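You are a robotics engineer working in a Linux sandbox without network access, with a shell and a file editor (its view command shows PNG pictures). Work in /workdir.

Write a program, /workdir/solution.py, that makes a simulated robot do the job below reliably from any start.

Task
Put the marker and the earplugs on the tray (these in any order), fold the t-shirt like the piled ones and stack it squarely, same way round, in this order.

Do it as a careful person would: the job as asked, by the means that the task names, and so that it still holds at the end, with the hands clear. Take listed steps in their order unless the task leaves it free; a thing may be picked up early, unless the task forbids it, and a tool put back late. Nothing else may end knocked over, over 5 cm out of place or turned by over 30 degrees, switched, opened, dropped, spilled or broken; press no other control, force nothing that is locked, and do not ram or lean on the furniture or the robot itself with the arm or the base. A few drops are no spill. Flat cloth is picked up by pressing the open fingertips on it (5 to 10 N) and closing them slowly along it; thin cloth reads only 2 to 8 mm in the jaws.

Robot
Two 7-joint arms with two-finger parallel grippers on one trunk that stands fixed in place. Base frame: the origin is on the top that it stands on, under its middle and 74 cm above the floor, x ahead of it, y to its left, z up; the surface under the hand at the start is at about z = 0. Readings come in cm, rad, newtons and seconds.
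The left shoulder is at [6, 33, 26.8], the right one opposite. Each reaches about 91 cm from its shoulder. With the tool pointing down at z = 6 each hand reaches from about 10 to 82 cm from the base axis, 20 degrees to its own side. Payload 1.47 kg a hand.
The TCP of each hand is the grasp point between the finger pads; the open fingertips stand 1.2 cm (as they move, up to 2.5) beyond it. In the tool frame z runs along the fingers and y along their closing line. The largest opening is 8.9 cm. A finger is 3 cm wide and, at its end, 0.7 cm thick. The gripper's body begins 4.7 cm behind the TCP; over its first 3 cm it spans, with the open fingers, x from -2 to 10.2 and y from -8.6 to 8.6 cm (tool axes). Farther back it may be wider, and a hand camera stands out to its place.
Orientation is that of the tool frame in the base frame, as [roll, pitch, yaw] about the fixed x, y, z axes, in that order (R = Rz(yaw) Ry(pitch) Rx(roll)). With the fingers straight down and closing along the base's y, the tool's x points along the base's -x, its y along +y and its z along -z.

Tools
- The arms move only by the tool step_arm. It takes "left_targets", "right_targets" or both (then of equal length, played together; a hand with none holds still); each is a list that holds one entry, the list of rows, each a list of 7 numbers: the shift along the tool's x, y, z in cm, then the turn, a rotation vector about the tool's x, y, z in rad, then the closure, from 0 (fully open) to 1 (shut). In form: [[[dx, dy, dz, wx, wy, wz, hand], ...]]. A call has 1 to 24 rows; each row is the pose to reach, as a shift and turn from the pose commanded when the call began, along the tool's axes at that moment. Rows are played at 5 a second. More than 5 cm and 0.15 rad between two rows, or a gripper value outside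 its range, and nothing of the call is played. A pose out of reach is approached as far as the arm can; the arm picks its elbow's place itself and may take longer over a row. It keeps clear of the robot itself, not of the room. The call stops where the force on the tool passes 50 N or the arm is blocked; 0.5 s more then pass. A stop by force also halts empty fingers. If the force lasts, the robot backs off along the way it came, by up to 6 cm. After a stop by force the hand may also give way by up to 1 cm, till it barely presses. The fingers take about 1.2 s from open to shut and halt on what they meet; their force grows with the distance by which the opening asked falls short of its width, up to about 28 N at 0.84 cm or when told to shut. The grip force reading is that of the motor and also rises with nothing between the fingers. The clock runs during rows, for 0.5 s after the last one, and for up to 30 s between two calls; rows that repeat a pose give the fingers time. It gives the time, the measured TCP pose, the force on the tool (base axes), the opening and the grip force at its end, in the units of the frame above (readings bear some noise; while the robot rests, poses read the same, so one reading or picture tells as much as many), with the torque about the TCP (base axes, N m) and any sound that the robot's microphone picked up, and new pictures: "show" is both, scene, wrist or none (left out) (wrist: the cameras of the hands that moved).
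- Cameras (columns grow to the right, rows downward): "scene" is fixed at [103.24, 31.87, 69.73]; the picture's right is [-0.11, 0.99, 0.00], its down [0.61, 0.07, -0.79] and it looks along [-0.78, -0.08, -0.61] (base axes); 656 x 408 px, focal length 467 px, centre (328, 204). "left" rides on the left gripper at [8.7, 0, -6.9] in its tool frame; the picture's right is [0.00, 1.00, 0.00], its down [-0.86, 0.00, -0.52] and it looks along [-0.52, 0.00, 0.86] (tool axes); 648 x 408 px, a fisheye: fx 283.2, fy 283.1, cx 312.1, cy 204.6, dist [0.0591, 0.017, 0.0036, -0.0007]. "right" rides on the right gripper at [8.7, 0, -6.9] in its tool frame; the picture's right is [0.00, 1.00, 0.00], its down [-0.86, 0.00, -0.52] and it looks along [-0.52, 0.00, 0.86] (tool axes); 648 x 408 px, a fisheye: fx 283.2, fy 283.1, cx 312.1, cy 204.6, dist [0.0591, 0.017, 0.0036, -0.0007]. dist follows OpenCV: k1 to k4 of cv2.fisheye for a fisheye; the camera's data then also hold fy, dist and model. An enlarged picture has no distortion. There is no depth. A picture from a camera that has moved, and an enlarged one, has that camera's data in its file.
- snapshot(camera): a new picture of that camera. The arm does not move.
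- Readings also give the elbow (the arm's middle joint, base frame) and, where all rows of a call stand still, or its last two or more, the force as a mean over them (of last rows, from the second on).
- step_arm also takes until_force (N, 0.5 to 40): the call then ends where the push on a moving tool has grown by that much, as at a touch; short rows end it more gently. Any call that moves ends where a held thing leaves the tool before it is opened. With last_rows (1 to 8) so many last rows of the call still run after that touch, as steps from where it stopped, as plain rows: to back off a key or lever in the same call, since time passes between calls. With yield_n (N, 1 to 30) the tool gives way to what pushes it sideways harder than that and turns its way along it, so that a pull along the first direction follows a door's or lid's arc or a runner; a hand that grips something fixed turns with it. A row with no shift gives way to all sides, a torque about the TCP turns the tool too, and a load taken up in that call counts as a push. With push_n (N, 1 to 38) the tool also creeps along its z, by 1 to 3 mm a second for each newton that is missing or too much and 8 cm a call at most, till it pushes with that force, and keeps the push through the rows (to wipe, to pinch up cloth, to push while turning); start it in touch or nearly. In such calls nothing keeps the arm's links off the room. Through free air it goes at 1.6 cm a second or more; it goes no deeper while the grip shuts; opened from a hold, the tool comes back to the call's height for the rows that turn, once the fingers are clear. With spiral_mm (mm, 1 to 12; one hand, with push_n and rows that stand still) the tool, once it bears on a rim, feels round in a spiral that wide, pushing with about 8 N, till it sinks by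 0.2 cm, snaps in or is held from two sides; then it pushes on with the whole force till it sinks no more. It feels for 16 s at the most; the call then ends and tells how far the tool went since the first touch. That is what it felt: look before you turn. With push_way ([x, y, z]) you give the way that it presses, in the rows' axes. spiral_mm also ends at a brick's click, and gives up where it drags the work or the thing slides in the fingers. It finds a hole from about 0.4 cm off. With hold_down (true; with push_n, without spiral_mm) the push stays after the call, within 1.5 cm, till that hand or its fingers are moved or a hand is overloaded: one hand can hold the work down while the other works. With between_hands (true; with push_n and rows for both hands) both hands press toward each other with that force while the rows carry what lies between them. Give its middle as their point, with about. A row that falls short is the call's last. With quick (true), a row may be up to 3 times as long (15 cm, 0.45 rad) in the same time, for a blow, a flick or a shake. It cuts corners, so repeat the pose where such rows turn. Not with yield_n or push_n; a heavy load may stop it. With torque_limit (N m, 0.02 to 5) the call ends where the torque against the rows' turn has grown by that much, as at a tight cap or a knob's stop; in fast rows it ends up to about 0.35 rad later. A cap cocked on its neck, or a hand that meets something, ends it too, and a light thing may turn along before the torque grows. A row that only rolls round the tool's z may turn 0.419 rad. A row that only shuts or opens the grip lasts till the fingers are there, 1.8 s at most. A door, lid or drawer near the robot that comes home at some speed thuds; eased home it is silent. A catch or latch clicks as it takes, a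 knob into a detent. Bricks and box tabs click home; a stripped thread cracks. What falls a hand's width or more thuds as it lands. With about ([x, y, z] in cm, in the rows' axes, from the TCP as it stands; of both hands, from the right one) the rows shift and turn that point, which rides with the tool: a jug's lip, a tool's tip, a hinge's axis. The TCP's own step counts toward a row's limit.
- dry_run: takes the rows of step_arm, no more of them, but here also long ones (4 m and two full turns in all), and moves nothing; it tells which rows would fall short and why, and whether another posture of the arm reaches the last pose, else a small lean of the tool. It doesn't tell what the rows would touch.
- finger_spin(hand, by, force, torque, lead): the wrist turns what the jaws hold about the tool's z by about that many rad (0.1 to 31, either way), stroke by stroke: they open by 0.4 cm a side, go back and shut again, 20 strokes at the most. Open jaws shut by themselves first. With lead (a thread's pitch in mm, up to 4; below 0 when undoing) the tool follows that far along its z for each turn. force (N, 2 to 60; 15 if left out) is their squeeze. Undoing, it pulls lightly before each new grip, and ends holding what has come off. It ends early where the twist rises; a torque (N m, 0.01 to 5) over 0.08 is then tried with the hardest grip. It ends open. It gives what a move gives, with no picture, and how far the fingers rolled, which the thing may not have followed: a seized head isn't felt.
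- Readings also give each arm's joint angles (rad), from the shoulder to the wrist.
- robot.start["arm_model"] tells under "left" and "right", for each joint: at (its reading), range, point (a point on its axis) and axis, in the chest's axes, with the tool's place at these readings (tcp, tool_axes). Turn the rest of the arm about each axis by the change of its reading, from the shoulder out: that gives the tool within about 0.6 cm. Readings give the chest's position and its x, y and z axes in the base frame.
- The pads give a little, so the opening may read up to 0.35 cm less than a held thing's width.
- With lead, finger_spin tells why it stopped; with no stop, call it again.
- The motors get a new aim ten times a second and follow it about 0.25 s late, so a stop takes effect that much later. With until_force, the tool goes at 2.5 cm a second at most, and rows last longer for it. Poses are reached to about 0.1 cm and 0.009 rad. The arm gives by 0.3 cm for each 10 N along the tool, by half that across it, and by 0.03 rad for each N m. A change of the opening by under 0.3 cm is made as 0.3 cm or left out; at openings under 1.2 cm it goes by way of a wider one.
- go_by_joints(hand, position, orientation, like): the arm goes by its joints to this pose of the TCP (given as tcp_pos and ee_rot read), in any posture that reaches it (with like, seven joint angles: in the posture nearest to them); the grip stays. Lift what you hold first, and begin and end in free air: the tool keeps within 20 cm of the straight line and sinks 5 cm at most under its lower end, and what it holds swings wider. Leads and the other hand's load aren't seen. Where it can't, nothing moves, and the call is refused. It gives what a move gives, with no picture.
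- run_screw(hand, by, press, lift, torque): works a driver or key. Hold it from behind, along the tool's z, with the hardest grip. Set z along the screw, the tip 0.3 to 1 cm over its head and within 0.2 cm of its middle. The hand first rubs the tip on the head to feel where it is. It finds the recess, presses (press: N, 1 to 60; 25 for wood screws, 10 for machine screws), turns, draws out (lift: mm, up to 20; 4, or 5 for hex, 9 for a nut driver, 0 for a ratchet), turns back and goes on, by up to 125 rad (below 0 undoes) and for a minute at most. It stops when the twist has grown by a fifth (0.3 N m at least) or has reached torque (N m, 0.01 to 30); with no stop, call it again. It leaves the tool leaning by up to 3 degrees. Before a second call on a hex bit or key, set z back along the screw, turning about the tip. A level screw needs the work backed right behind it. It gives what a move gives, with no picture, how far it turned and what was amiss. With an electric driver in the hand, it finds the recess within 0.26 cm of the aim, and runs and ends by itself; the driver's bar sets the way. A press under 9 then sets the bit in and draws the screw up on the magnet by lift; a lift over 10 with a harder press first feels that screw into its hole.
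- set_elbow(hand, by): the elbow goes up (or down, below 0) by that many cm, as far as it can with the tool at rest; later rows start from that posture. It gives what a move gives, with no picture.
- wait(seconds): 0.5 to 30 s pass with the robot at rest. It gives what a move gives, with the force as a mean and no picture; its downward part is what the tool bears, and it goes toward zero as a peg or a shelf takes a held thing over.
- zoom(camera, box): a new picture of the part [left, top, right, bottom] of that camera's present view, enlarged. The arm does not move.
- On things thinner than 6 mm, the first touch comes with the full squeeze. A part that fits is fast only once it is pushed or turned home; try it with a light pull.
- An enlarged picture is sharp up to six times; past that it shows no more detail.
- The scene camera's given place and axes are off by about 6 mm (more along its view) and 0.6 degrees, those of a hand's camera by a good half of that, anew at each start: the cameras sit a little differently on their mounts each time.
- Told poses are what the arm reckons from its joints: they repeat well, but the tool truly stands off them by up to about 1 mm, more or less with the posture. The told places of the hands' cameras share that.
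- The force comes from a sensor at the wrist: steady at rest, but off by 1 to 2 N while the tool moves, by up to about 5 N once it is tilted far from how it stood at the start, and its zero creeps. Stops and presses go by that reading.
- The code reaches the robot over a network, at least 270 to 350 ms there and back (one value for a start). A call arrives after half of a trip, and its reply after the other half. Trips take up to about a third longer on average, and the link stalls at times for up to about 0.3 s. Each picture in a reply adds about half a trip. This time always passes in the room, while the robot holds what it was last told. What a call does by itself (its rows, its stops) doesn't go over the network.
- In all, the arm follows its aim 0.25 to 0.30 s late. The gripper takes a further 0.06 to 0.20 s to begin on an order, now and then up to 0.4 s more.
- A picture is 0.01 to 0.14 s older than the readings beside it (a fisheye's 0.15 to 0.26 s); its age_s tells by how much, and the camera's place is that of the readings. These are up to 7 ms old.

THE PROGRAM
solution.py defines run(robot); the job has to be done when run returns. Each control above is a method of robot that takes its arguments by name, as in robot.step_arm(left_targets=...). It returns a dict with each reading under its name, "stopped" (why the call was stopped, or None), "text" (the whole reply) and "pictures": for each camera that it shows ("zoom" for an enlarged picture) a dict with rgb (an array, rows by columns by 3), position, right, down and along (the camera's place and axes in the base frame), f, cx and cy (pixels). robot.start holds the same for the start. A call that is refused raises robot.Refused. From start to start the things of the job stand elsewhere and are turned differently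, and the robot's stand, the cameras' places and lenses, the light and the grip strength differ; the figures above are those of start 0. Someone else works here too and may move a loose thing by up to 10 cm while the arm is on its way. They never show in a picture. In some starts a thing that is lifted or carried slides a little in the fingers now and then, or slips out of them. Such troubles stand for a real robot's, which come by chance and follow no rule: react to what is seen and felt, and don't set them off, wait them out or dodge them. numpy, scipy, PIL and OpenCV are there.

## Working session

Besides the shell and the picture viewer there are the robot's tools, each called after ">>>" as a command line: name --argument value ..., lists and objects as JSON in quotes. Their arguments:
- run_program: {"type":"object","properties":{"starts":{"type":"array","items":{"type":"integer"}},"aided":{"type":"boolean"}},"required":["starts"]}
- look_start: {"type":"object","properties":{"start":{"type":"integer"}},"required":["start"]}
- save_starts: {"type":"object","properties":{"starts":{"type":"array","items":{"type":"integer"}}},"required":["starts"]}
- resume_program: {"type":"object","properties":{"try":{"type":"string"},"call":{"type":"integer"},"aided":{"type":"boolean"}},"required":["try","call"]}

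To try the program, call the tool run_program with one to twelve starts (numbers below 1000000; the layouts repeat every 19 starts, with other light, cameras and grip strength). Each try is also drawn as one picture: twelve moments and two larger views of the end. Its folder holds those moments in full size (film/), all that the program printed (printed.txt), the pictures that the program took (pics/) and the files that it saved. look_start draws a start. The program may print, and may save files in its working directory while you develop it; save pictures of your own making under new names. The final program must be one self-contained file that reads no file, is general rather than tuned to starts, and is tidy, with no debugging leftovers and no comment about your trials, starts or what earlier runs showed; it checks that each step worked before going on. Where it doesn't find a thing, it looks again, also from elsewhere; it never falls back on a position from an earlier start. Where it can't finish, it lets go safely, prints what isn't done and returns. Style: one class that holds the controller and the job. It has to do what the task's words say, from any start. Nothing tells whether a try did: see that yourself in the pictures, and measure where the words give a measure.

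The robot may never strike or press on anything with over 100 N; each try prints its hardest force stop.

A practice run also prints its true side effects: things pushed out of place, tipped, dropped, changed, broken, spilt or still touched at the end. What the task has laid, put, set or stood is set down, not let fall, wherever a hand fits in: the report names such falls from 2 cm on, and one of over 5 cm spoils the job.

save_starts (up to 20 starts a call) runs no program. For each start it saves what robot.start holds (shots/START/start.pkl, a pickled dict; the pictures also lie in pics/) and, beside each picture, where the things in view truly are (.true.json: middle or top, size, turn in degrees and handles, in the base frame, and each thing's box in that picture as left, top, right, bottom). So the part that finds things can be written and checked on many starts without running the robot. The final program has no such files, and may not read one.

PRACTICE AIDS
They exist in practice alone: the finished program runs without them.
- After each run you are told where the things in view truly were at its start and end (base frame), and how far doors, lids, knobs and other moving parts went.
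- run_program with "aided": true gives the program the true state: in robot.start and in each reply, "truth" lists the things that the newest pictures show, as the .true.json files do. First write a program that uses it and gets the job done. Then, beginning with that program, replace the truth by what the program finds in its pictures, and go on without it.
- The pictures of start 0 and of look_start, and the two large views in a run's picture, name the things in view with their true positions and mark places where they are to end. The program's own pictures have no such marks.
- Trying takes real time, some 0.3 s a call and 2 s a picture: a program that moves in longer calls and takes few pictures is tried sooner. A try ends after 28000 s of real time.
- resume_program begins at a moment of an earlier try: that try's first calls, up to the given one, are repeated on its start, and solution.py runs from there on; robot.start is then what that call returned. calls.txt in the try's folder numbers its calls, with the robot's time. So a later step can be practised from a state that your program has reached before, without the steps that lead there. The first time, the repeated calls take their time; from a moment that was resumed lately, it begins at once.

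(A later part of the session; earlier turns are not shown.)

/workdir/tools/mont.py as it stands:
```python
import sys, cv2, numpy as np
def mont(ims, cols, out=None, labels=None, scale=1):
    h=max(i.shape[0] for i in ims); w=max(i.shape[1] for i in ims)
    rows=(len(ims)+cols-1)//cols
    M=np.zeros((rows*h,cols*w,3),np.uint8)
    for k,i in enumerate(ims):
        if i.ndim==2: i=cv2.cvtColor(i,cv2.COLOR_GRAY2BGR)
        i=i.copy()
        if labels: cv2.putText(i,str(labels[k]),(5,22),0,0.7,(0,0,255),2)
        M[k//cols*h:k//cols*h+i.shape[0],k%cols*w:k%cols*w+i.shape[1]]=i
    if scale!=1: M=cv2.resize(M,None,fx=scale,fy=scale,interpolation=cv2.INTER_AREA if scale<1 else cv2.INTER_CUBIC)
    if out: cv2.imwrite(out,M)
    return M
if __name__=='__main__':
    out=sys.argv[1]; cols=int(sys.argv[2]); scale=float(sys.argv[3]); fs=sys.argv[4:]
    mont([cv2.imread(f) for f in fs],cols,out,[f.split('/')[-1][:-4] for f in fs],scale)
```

View /workdir/view/a.png

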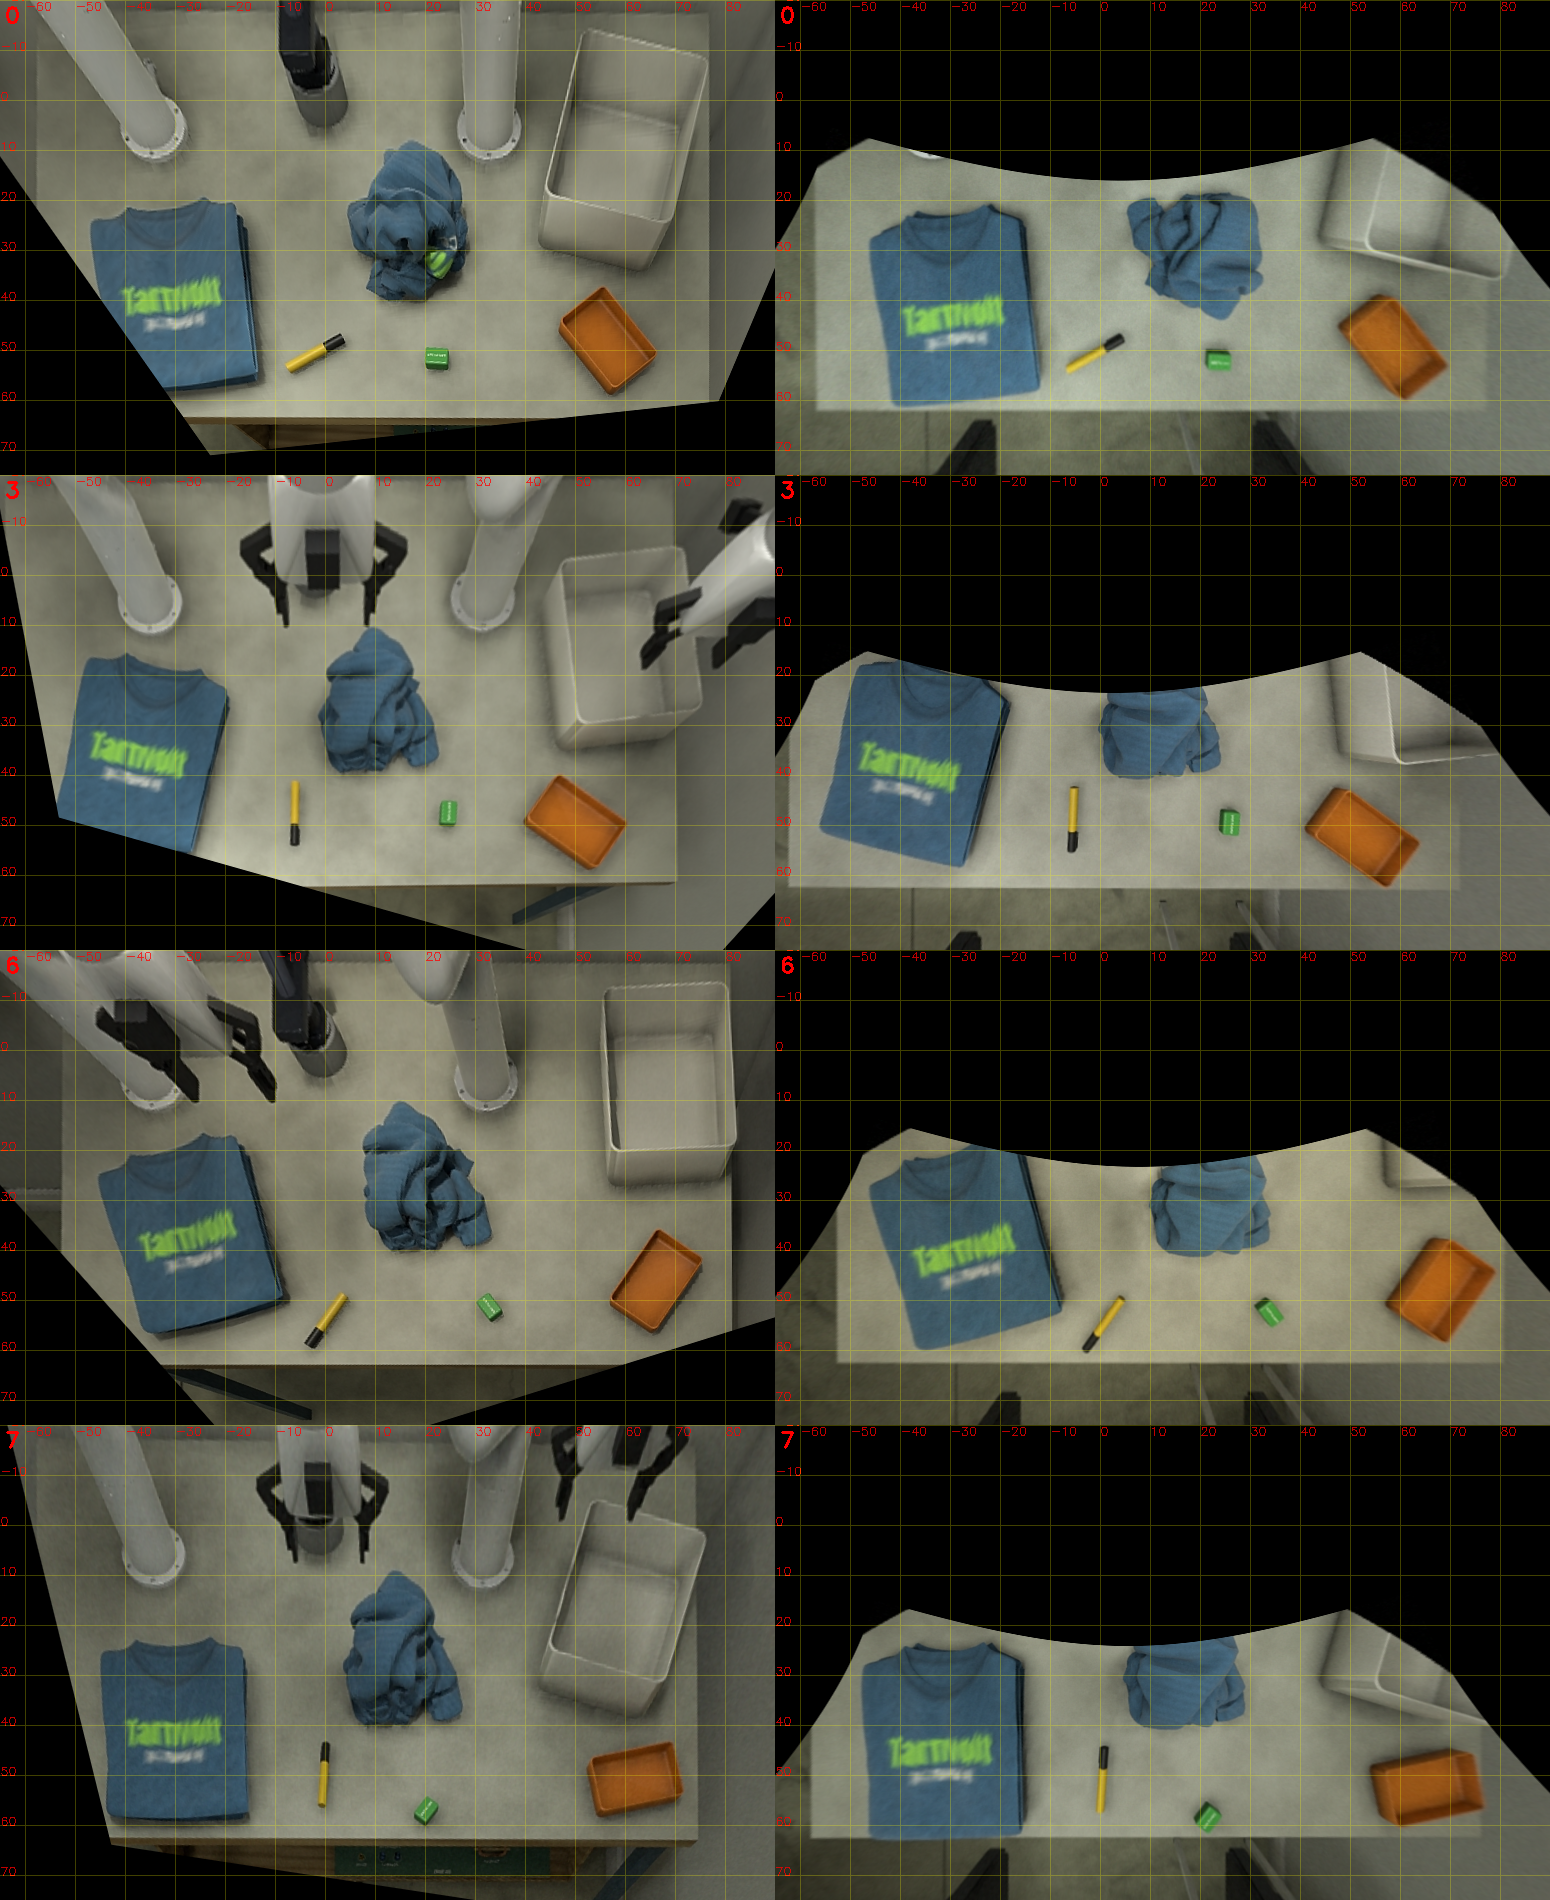

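```bash
cd /workdir; python3 - <<'E'
import sys; sys.path.insert(0,'tools')
from mont import *
fs=['003_start0/pics/002_zoom','003_start0/pics/003_zoom','003_start1/pics/002_zoom','003_start0/pics/011_right','003_start0/pics/010_left','003_start0/pics/001_right']
ims=[cv2.imread('runs/'+f+'.png') for f in fs]; print([i.shape for i in ims])
ims=[cv2.resize(i,None,fx=648/i.shape[1],fy=648/i.shape[1],interpolation=cv2.INTER_AREA) for i in ims]
cv2.imwrite('view/b.png',np.vstack([mont(ims[:3],3),mont(ims[3:],3)]))
E
```

```text
[(648, 648, 3), (648, 648, 3), (648, 648, 3), (408, 648, 3), (408, 648, 3), (408, 648, 3)]
```

View /workdir/view/b.png

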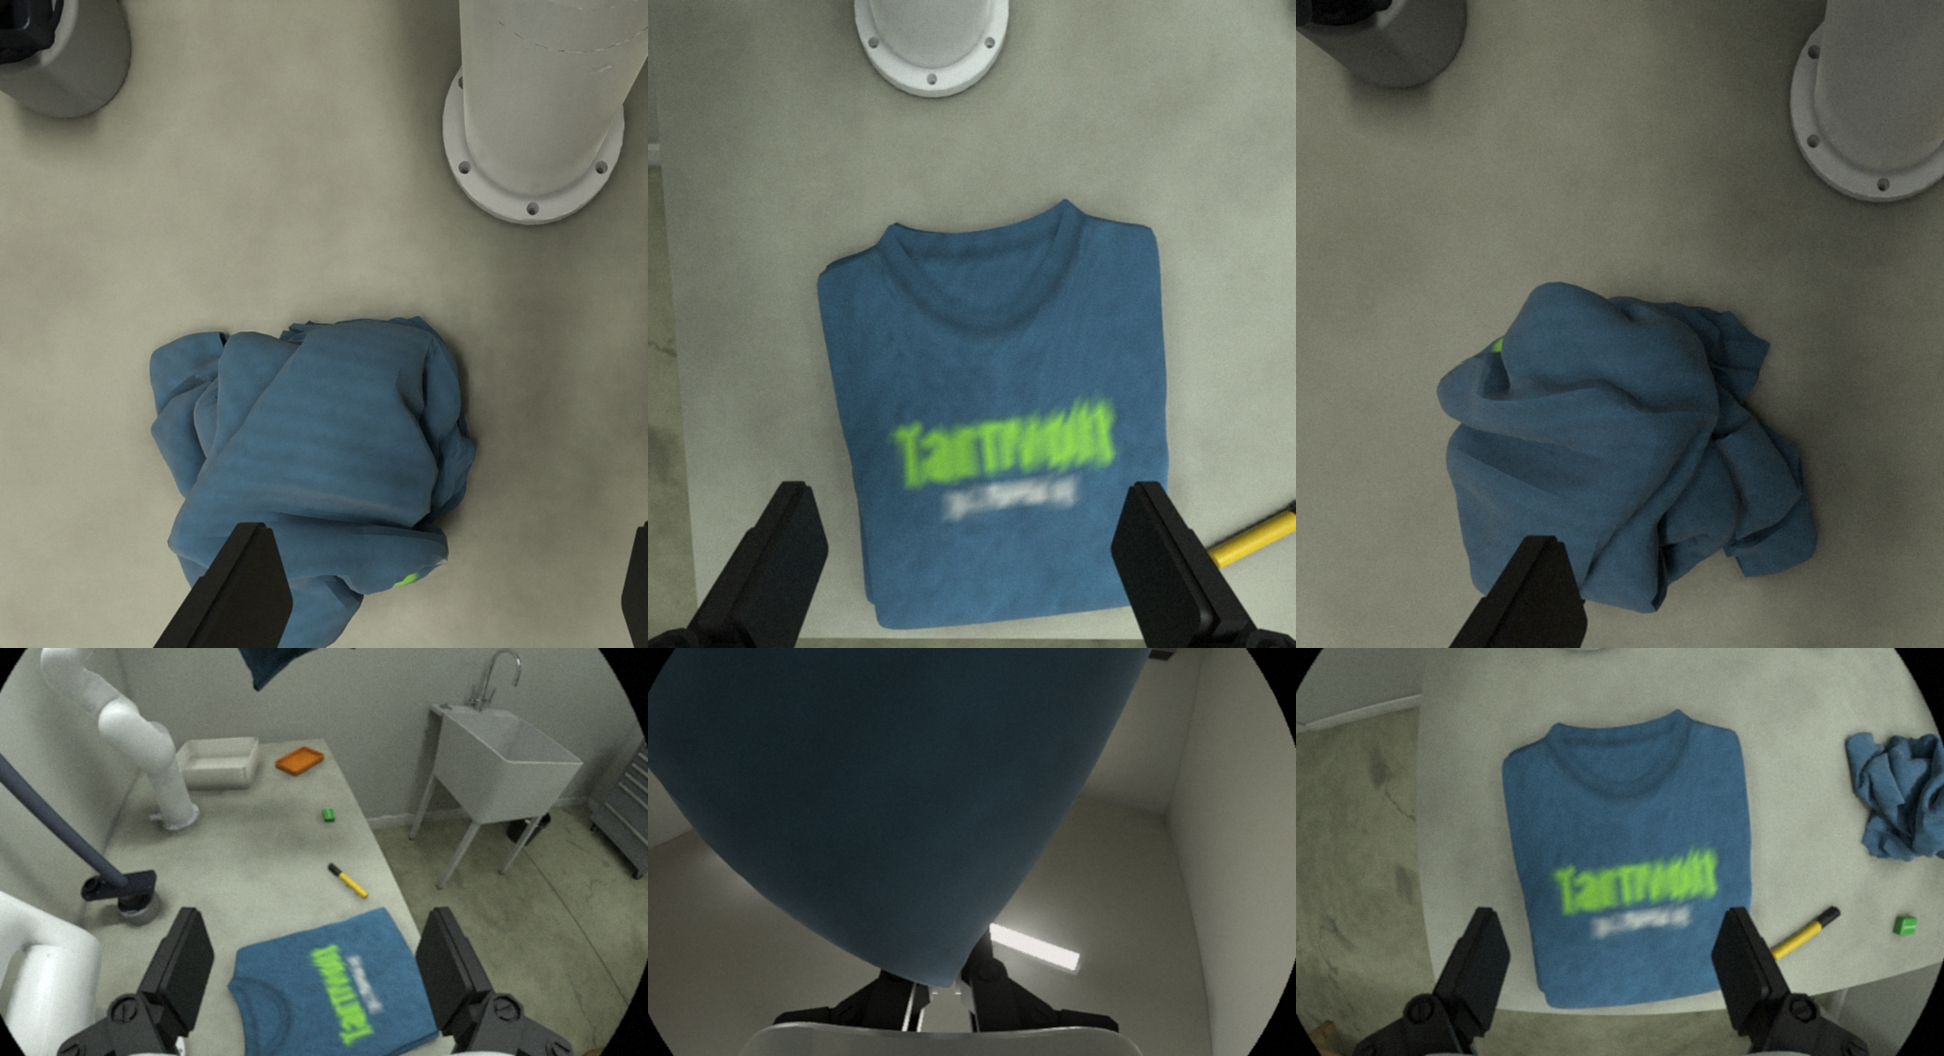

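```bash
cd /workdir && cat > tools/base.py <<'E'
import time, pickle
import numpy as np, cv2
from scipy.spatial.transform import Rotation as Rot

HANDS=('left','right')
SHOULDER={'left':np.array([6.,33.]),'right':np.array([6.,-33.])}
FLIP=Rot.from_euler('x',180,degrees=True)
def other(h): return 'left' if h=='right' else 'right'
def unit(a): return np.array([np.cos(np.radians(a)),np.sin(np.radians(a))])
def angle(v): return float(np.degrees(np.arctan2(v[1],v[0])))
def wrap(a,period=360): return (a+period/2)%period-period/2
def radial(h,p): return angle(np.array(p[:2])-SHOULDER[h])
def pose(p,spin=0,tilt=0,toward=None,grip=0.0):
    """x y z, lean vector (deg), spin (azimuth of the camera side), closure"""
    return np.array([*p,*(tilt*unit(spin if toward is None else toward)),spin,grip],float)
def rotation(q):
    return Rot.from_rotvec([q[4],-q[3],0],degrees=True)*Rot.from_euler('z',q[5],degrees=True)*FLIP
def closure(w): return 1-w/8.9
def tip(w):
    return 1.2+np.sqrt(5.5**2-(3.55-(8.9-w)/2)**2)-4.2
def alter(q,p=None,d=None,z=None,grip=None):
    q=q.copy()
    if p is not None: q[:len(p)]=p
    if d is not None: q[:3]+=d
    if z is not None: q[2]=z
    if grip is not None: q[6]=grip
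    return q

class Base:
    def __init__(s, robot):
        s.r=robot; s.last=robot.start; s.q={}; s.n=0
        for h in HANDS:
            s.q[h]=s.measured(h,0.0 if s.last[h+'_gripper_width']>2.5 else 1.0)
            if s.q[h][6]==0: s.q[h][6]=max(0,closure(s.last[h+'_gripper_width']))
        s.t0=time.time(); s.f=open('log.txt','w')
    def measured(s,h,grip):
        R=Rot.from_euler('xyz',s.last[h+'_ee_rot']); z=R.apply([0,0,1]); p=s.last[h+'_tcp_pos']
        tilt=np.degrees(np.arccos(np.clip(-z[2],-1,1))); t=tilt*unit(angle(z))
        x=(Rot.from_rotvec([t[1],-t[0],0],degrees=True).inv()*R).apply([1,0,0])
        ref=s.q[h][5] if h in s.q else radial(h,p)
        return np.array([*p,*t,ref+wrap(angle(x)-ref),grip])
    def truth(s,name='t-shirt'):
        for t in s.last.get('truth',[]):
            if name in t['name']: return t
    def log(s,*a):
        L=s.last; f=lambda v:' '.join(f'{x:.1f}' for x in v)
        print(f"#{s.n} t={L['t']:.1f}/{time.time()-s.t0:.0f}",*a,*[f"|{h[0].upper()} {f(L[h+'_tcp_pos'])} w{L[h+'_gripper_width']} F {f(L[h+'_ft_force'])}" for h in HANDS],(L['stopped'] or '')[:90],file=s.f,flush=True)
    def note(s,*a): print('   ',*a,file=s.f,flush=True)
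    def joints(s):
        s.note(*[f"{h[0]} {np.round(s.last[h+'_joint angles'],2).tolist()} e{np.round(s.last[h+'_elbow']).tolist()}" for h in HANDS])
    def keep(s,name,pics=None):
        pics=pics or s.last['pictures']
        pickle.dump({'pictures':pics,'truth':s.last.get('truth'),'q':dict(s.q)},open(f'{s.n:03d}_{name}.pkl','wb'))
        t=s.truth()
        if t: s.note(name,'H,S',t['own_corners'],'N',t['neck'],t['lies_open'])
    def play(s,paths,show=None,**kw):
        n=max(len(p) for p in paths.values())
        size=int(np.ceil(n/np.ceil(n/24)))
        for a in range(0,n,size):
            args={}; end={}
            for h,p in paths.items():
                p=(p+[p[-1]]*(n-len(p)))[a:a+size]
                P,R=s.q[h][:3],rotation(s.q[h]).inv()
                args[h+'_targets']=[[[*map(float,R.apply(q[:3]-P)),*map(float,(R*rotation(q)).as_rotvec()),float(np.clip(q[6],0,1))] for q in p]]
                end[h]=p[-1]
            if show and a+size>=n: args['show']=show
            s.last=s.r.step_arm(**args,**kw); s.n+=1
            short=False
            for h in paths:
                m=s.measured(h,end[h][6])
                off=np.linalg.norm(m[:3]-end[h][:3]); turn=(rotation(m).inv()*rotation(end[h])).magnitude()
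                if s.last['stopped'] or off>1.5 or turn>0.1:
                    s.q[h]=m; short=True
                    if not s.last['stopped']: s.note('SHORT',h,round(off,1),round(turn,2),[l for l in s.last['text'].split('\n') if 'short' in l or 'reach' in l]); s.joints()
                else: s.q[h]=end[h].copy()
            if short: return False
        return True
    def move(s,left=None,right=None,step=4.8,turn=0.14,hold=0,show=None,**kw):
        W={h:[s.q[h]]+(list(w) if isinstance(w,list) else [w]) for h,w in (('left',left),('right',right)) if w is not None}
        if step>5 or turn>0.15: kw['quick']=True
        m=max(len(L) for L in W.values())
        for h in W: W[h]+= [W[h][-1]]*(m-len(W[h]))
        paths={h:[] for h in W}
        for k in range(1,m):
            n=1
            for L in W.values():
                d=L[k]-L[k-1]
                rs=[rotation(L[k-1]+d*f) for f in np.linspace(0,1,9)]
                a=8*max((u.inv()*v).magnitude() for u,v in zip(rs,rs[1:]))
                n=max(n,int(np.ceil(np.linalg.norm(d[:3])/step)),int(np.ceil(a/turn)))
            for h,L in W.items():
                paths[h]+=[L[k-1]+(L[k]-L[k-1])*i/n for i in range(1,n+1)]
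        for h in paths: paths[h]+=[paths[h][-1]]*hold
        return s.play(paths,show=show,**kw)
    def one(s,h,*w,**kw): return s.move(**{h:list(w)},**kw)
    def snap(s,c):
        r=s.r.snapshot(camera=c); s.n+=1
        if 'truth' in r: s.last=dict(s.last,truth=r['truth'])
        return r['pictures'][c]
STARTS=[40.65,35.52,34.59,39.58,35.18,38.71,18.65,35.79,32.64,37.16,40.82,34.05,36.38,36.84,35.49,43.43,41.07,36.89,43.66]
def which(robot): return int(np.argmin(np.abs(np.array(STARTS)-robot.start['left_tcp_pos'][0])))
E
cat > exp.py <<'E'
FAST=dict(step=9,turn=0.3)
def hangpose(h,p,grip=1.0):
    a=radial(h,p); return pose(p,a,90,grip=grip)
def watch(h):
    sg=1 if h=='left' else -1
    p=[36,sg*28,52]
    return pose(p,-sg*55,105)
def pinch(b,h,P,axis,w=4.0,z=None):
    r=radial(h,P); spin=r+wrap(axis+90-r,180)
    q=pose([P[0],P[1],18],spin,grip=closure(w))
    b.one(h,q,alter(q,z=6 if z is None else z),**FAST)
    if z is None: b.one(h,alter(q,z=1),until_force=4)
    b.log('down')
    b.one(h,alter(b.q[h],grip=1.0)); b.log('closed')
def air(b,h,P):
    a=radial(h,P); tilt=75 if P[2]>30 else 55
    q=pose(P,a,tilt); f=rotation(q).apply([0,0,1])
    b.one(h,alter(q,d=-16*np.array([*unit(a),0])),show='both',**FAST); b.keep('pre'); b.log('pre'); b.joints()
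    b.one(h,alter(q,d=f*0.5),alter(q,d=f*0.5,grip=1.0),show='wrist'); b.keep('got'); b.log('got')
def run(robot):
    b=Base(robot); k=which(robot)
    T=b.truth(); c=np.array(T['centre'])
    b.move(left=pose([42,36,36],0,20),right=pose([42,-20,36],0,20),**FAST); b.log('ready'); b.joints()
    if k==4:
        for h,P in (('right',[45,-7]),('right',[20,-5]),('left',[40,38]),('left',[58,10])):
            for w in (8.9,5,3,0.0):
                q=pose([*P,4],0,grip=closure(w)); b.one(h,alter(q,z=20),q,hold=4); b.one(h,alter(q,z=0),until_force=5); b.log('touch',h,w)
                if P[0] in (20,58): break
            b.one(h,alter(q,z=25))
        for h in HANDS:
            sg=1 if h=='left' else -1
            for q in [watch(h),hangpose(h,[45,sg*5,92]),hangpose(h,[45,sg*5,40]),hangpose(h,[50,sg*5,22]),pose([70,sg*25,60],0,90),pose([75,sg*25,30],0,60),pose([20,sg*14,35],0,0),pose([45,sg*5,50],0,31),pose([42,sg*36,36],0,20)]:
                b.one(h,q,**FAST); b.log(q.round()); b.joints()
        return
    A='left' if k in (1,3,5,7) else 'right'; B=other(A); sg=1 if A=='left' else -1
    if k in (0,1,2,5):
        P=np.array(T['own_corners'][2]); d=c-P
        pinch(b,A,P+d/np.linalg.norm(d)*0.5,angle(d)+90)
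    else:
        pinch(b,A,c,90 if k<7 else 0,w=4,z=10)
    def hang(h,z=92):
        o=other(h)
        b.move(**{h:[alter(b.q[h],z=max(25,b.q[h][2])),hangpose(h,[46,8,z])],o:[b.q[o],watch(o)]},hold=4,show='both',step=8,turn=0.25); b.keep('hang'); b.log('hang'); b.joints()
    def swap(h):
        o=other(h); s=1 if o=='left' else -1
        b.one(o,alter(b.q[o],grip=0),alter(b.q[o],grip=0,d=[-5,s*12,-5]),hold=2,**FAST)
        hang(h)
    def spread(z=60):
        b.move(left=pose([48,33,z],-20,80,grip=1),right=pose([48,-23,z],20,80,grip=1),step=7,turn=0.2); b.log('spread')
        b.move(left=alter(b.q['left'],d=[0,22,0]),right=alter(b.q['right'],d=[0,-22,0]),step=2,until_force=4,show='both'); b.log('taut'); b.keep('taut'); b.joints()
    hang(A)
    C=np.array(b.truth()['own_corners'])
    if k in (0,1):
        air(b,B,C[3]+[0,0,2]); spread()
    elif k in (2,5):
        i=C[:,2].argmin(); air(b,B,C[i]+[0,0,2]); spread()
    else:
        i=C[:,2].argmin(); air(b,B,C[i]+[0,0,2]); swap(B)
        C=np.array(b.truth()['own_corners']); i=C[:,2].argmin(); air(b,A,C[i]+[0,0,2]); spread()
    L,R=b.q['left'],b.q['right']
    b.move(left=[alter(L,p=[70],z=50),pose([68,L[1],14],-20,60,grip=1),pose([24,L[1],14],-20,20,grip=1)],right=[alter(R,p=[70],z=50),pose([68,R[1],14],20,60,grip=1),pose([24,R[1],14],20,20,grip=1)],step=7,show='both'); b.log('laid'); b.keep('laid')
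E
cat tools/base.py exp.py > solution.py
```

```text
(no output)
```

>>> run_program --starts '[0,1,2,3,4,5,7,8]' --aided true

```text
start 0: the program ran to its end; ended at 38 s after 10 calls; force stops 0; side effects: work tee is still touched; picture: runs/004_start0/film.png
truly, at the start (base frame, cm): marker middle [50.3, -1.1, 0.8], turned 120.0 degrees; tray middle [48.5, 55.9, 1.4], turned -141.0 degrees; earplugs middle [51.5, 22.8, 1.0], turned -93.0 degrees; blue t-shirt middle [28.9, 18.5, 4.1], its own corners (two of the hem, then the upper outer ends) [[19.4, 17.2, 0.9], [29.7, 20.7, 0.1], [20.3, 7.8, 0.8], [21.3, 24.9, 0.1]], the middle of its top edge [39.5, 15.0, 0.4], 12% lying open; washing basket middle [16.8, 56.8, 4.5], turned 167.0 degrees
truly, at the end (base frame, cm): marker middle [50.9, -0.7, 0.9], turned 120.0 degrees; tray middle [48.5, 55.9, 1.4], turned -141.0 degrees; earplugs middle [51.5, 22.8, 1.0], turned -93.0 degrees; blue t-shirt middle [52.0, -28.9, 18.6], its own corners (two of the hem, then the upper outer ends) [[36.8, -8.7, 1.0], [55.0, -27.5, 5.3], [55.6, -43.3, 55.7], [55.1, -10.7, 2.3]], the middle of its top edge [54.5, -40.8, 18.2], 19% lying open

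start 1: the program ran to its end; ended at 45 s after 10 calls; force stops 0; side effects: work tee is still touched; pressed on leaflet shelves with the arm or base; picture: runs/004_start1/film.png
truly, at the start (base frame, cm): marker middle [49.2, 2.7, 0.8], turned 92.0 degrees; tray middle [43.0, 60.0, 1.4], turned -160.0 degrees; earplugs middle [48.4, 28.4, 1.0], turned 168.0 degrees; blue t-shirt middle [30.1, 15.5, 4.1], its own corners (two of the hem, then the upper outer ends) [[39.6, 16.8, 0.9], [29.3, 13.3, 0.1], [38.7, 26.2, 0.8], [37.7, 9.0, 0.1]], the middle of its top edge [19.5, 19.0, 0.4], 12% lying open; washing basket middle [11.5, 59.3, 4.5], turned 178.0 degrees; folded work shirt middle [35.9, -28.2, 2.9], turned 85.0 degrees
truly, at the end (base frame, cm): marker middle [50.4, 2.7, 0.9], turned 92.0 degrees; tray middle [43.0, 60.0, 1.4], turned -160.0 degrees; earplugs middle [48.4, 28.4, 1.0], turned 168.0 degrees; blue t-shirt middle [63.5, -36.7, -5.3], its own corners (two of the hem, then the upper outer ends) [[65.0, -42.2, -15.6], [72.8, -32.9, -29.0], [62.8, -31.2, -29.8], [64.2, -42.9, -7.0]], the middle of its top edge [65.4, -36.5, -11.5], 8% lying open; folded work shirt middle [35.9, -28.2, 2.9], turned 85.0 degrees; folded work shirt middle [34.3, -27.9, 0.9], turned 82.0 degrees

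start 2: the program ran to its end; ended at 40 s after 10 calls; force stops 0; side effects: none; picture: runs/004_start2/film.png
truly, at the start (base frame, cm): marker middle [48.6, 2.9, 0.8], turned -93.0 degrees; tray middle [47.8, 55.6, 1.4], turned 130.0 degrees; earplugs middle [53.2, 25.8, 1.0], turned -56.0 degrees; blue t-shirt middle [28.9, 18.5, 4.1], its own corners (two of the hem, then the upper outer ends) [[19.4, 17.2, 0.9], [29.7, 20.7, 0.1], [20.3, 7.8, 0.8], [21.3, 24.9, 0.1]], the middle of its top edge [39.5, 15.0, 0.4], 12% lying open; washing basket middle [15.2, 56.9, 4.5], turned 163.0 degrees
truly, at the end (base frame, cm): marker middle [48.6, 2.9, 0.8], turned -93.0 degrees; tray middle [47.8, 55.6, 1.4], turned 130.0 degrees; earplugs middle [53.2, 25.8, 1.0], turned -56.0 degrees; blue t-shirt middle [28.2, 13.2, 3.1], its own corners (two of the hem, then the upper outer ends) [[18.9, 17.8, 1.0], [34.5, 13.5, 0.3], [20.7, -4.6, 0.1], [25.7, 25.5, 0.1]], the middle of its top edge [38.2, 4.3, 0.4], 17% lying open

start 3: the program ran to its end; ended at 42 s after 13 calls; force stops 0; side effects: pressed on leaflet shelves with the arm or base; picture: runs/004_start3/film.png
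truly, at the start (base frame, cm): marker middle [48.2, -4.8, 0.8], turned -2.0 degrees; tray middle [51.0, 50.3, 1.4], turned -126.0 degrees; earplugs middle [48.7, 25.5, 1.0], turned -4.0 degrees; blue t-shirt middle [30.1, 10.5, 4.1], its own corners (two of the hem, then the upper outer ends) [[39.6, 11.8, 0.9], [29.3, 8.3, 0.1], [38.7, 21.2, 0.8], [37.7, 4.0, 0.1]], the middle of its top edge [19.5, 14.0, 0.4], 12% lying open; washing basket middle [20.1, 57.1, 4.5], turned -174.0 degrees
truly, at the end (base frame, cm): marker middle [48.2, -4.8, 0.8], turned -2.0 degrees; tray middle [51.0, 50.3, 1.4], turned -126.0 degrees; earplugs middle [48.7, 25.5, 1.0], turned -4.0 degrees; blue t-shirt middle [42.3, 9.1, 3.5], its own corners (two of the hem, then the upper outer ends) [[43.7, 12.4, 0.7], [40.2, 9.9, 0.1], [31.6, 9.6, 0.1], [45.7, 9.9, 0.1]], the middle of its top edge [38.0, 1.9, 0.1], 15% lying open; folded work shirt middle [36.1, -34.1, 2.9], turned 76.0 degrees; folded work shirt middle [34.6, -34.6, 0.9], turned 74.0 degrees; washing basket middle [20.1, 57.1, 4.5], turned -174.0 degrees

start 4: the program ran to its end; ended at 110 s after 43 calls; force stops 0; side effects: pressed on wally- with the arm or base; picture: runs/004_start4/film.png
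truly, at the start (base frame, cm): marker middle [52.1, -8.9, 0.8], turned 145.0 degrees; tray middle [49.1, 47.2, 1.4], turned -38.0 degrees; earplugs middle [52.3, 28.1, 1.0], turned 173.0 degrees; blue t-shirt middle [28.9, 18.5, 4.1], its own corners (two of the hem, then the upper outer ends) [[19.4, 17.2, 0.9], [29.7, 20.7, 0.1], [20.3, 7.8, 0.8], [21.3, 24.9, 0.1]], the middle of its top edge [39.5, 15.0, 0.4], 12% lying open; washing basket middle [16.3, 56.8, 4.5], turned -179.0 degrees
truly, at the end (base frame, cm): marker middle [52.1, -8.9, 0.8], turned 145.0 degrees; tray middle [49.1, 47.2, 1.4], turned -38.0 degrees; earplugs middle [52.3, 28.1, 1.0], turned 173.0 degrees; blue t-shirt middle [28.9, 18.5, 4.1], its own corners (two of the hem, then the upper outer ends) [[19.4, 17.2, 0.9], [29.7, 20.7, 0.1], [20.3, 7.8, 0.8], [21.3, 24.9, 0.1]], the middle of its top edge [39.5, 15.0, 0.4], 12% lying open; folded work shirt middle [38.1, -33.1, 2.9], turned 84.0 degrees; folded work shirt middle [36.5, -32.8, 0.9], turned 81.0 degrees

start 5: the program ran to its end; ended at 45 s after 10 calls; force stops 0; side effects: work tee is still touched; pressed on leaflet shelves with the arm or base; picture: runs/004_start5/film.png
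truly, at the start (base frame, cm): marker middle [47.2, -1.8, 0.8], turned 177.0 degrees; tray middle [45.5, 64.7, 1.4], turned 68.0 degrees; earplugs middle [48.5, 29.2, 1.0], turned -18.0 degrees; blue t-shirt middle [30.1, 15.5, 4.1], its own corners (two of the hem, then the upper outer ends) [[39.6, 16.8, 0.9], [29.3, 13.3, 0.1], [38.7, 26.2, 0.8], [37.7, 9.0, 0.1]], the middle of its top edge [19.5, 19.0, 0.4], 12% lying open; washing basket middle [11.7, 59.9, 4.5], turned -167.0 degrees; folded work shirt middle [39.6, -28.2, 2.9], turned 99.0 degrees; folded work shirt middle [38.2, -29.7, 0.9], turned 96.0 degrees
truly, at the end (base frame, cm): marker middle [47.2, -1.8, 0.8], turned 177.0 degrees; tray middle [45.5, 64.7, 1.4], turned 68.0 degrees; blue t-shirt middle [49.4, 37.4, 2.9], its own corners (two of the hem, then the upper outer ends) [[50.5, 36.4, 0.2], [43.7, 34.4, 1.8], [32.3, 45.6, 11.1], [36.1, 23.1, 0.1]], the middle of its top edge [57.6, 46.5, 0.2], 25% lying open; folded work shirt middle [39.6, -28.2, 2.9], turned 99.0 degrees; folded work shirt middle [38.2, -29.7, 0.9], turned 96.0 degrees; washing basket middle [11.7, 59.9, 4.5], turned -167.0 degrees

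start 7: the program ran to its end; ended at 45 s after 13 calls; force stops 0; side effects: work tee is still touched; pressed on leaflet shelves with the arm or base; picture: runs/004_start7/film.png
truly, at the start (base frame, cm): marker middle [50.3, 0.9, 0.8], turned 176.0 degrees; tray middle [51.4, 63.2, 1.4], turned 102.0 degrees; earplugs middle [57.6, 21.5, 1.0], turned 142.0 degrees; blue t-shirt middle [30.1, 15.5, 4.1], its own corners (two of the hem, then the upper outer ends) [[39.6, 16.8, 0.9], [29.3, 13.3, 0.1], [38.7, 26.2, 0.8], [37.7, 9.0, 0.1]], the middle of its top edge [19.5, 19.0, 0.4], 12% lying open; washing basket middle [21.0, 58.7, 4.5], turned 163.0 degrees; folded work shirt middle [42.1, -27.8, 2.9], turned 92.0 degrees
truly, at the end (base frame, cm): marker middle [50.3, 1.2, 0.8], turned 176.0 degrees; tray middle [51.4, 63.2, 1.4], turned 102.0 degrees; earplugs middle [57.5, 21.4, 1.0], turned 142.0 degrees; blue t-shirt middle [25.2, 16.6, 8.2], its own corners (two of the hem, then the upper outer ends) [[23.7, 30.9, 10.0], [17.7, 36.1, 0.2], [40.2, 27.6, 1.3], [28.3, -11.3, 0.3]], the middle of its top edge [24.3, -5.5, 0.5], 21% lying open; folded work shirt middle [42.1, -27.8, 2.9], turned 92.0 degrees; folded work shirt middle [40.4, -28.4, 0.9], turned 89.0 degrees; washing basket middle [21.0, 58.7, 4.5], turned 163.0 degrees

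start 8: the program ran to its end; ended at 52 s after 13 calls; force stops 0; side effects: none; picture: runs/004_start8/film.png
truly, at the start (base frame, cm): marker middle [46.9, 2.0, 0.8], turned 143.0 degrees; tray middle [42.6, 56.2, 1.4], turned -2.0 degrees; earplugs middle [52.9, 24.1, 1.0], turned 34.0 degrees; blue t-shirt middle [28.9, 18.5, 4.1], its own corners (two of the hem, then the upper outer ends) [[19.4, 17.2, 0.9], [29.7, 20.7, 0.1], [20.3, 7.8, 0.8], [21.3, 24.9, 0.1]], the middle of its top edge [39.5, 15.0, 0.4], 12% lying open; washing basket middle [13.6, 58.7, 4.5], turned 167.0 degrees
truly, at the end (base frame, cm): marker middle [47.3, 2.6, 0.9], turned 143.0 degrees; tray middle [42.6, 56.2, 1.4], turned -2.0 degrees; earplugs middle [52.9, 24.1, 1.0], turned 34.0 degrees; blue t-shirt middle [35.7, 3.7, 4.1], its own corners (two of the hem, then the upper outer ends) [[35.4, 9.7, 5.6], [29.7, 8.3, 0.1], [37.0, 9.5, 0.1], [30.8, 5.8, 2.8]], the middle of its top edge [46.6, 10.7, 0.4], 13% lying open
```

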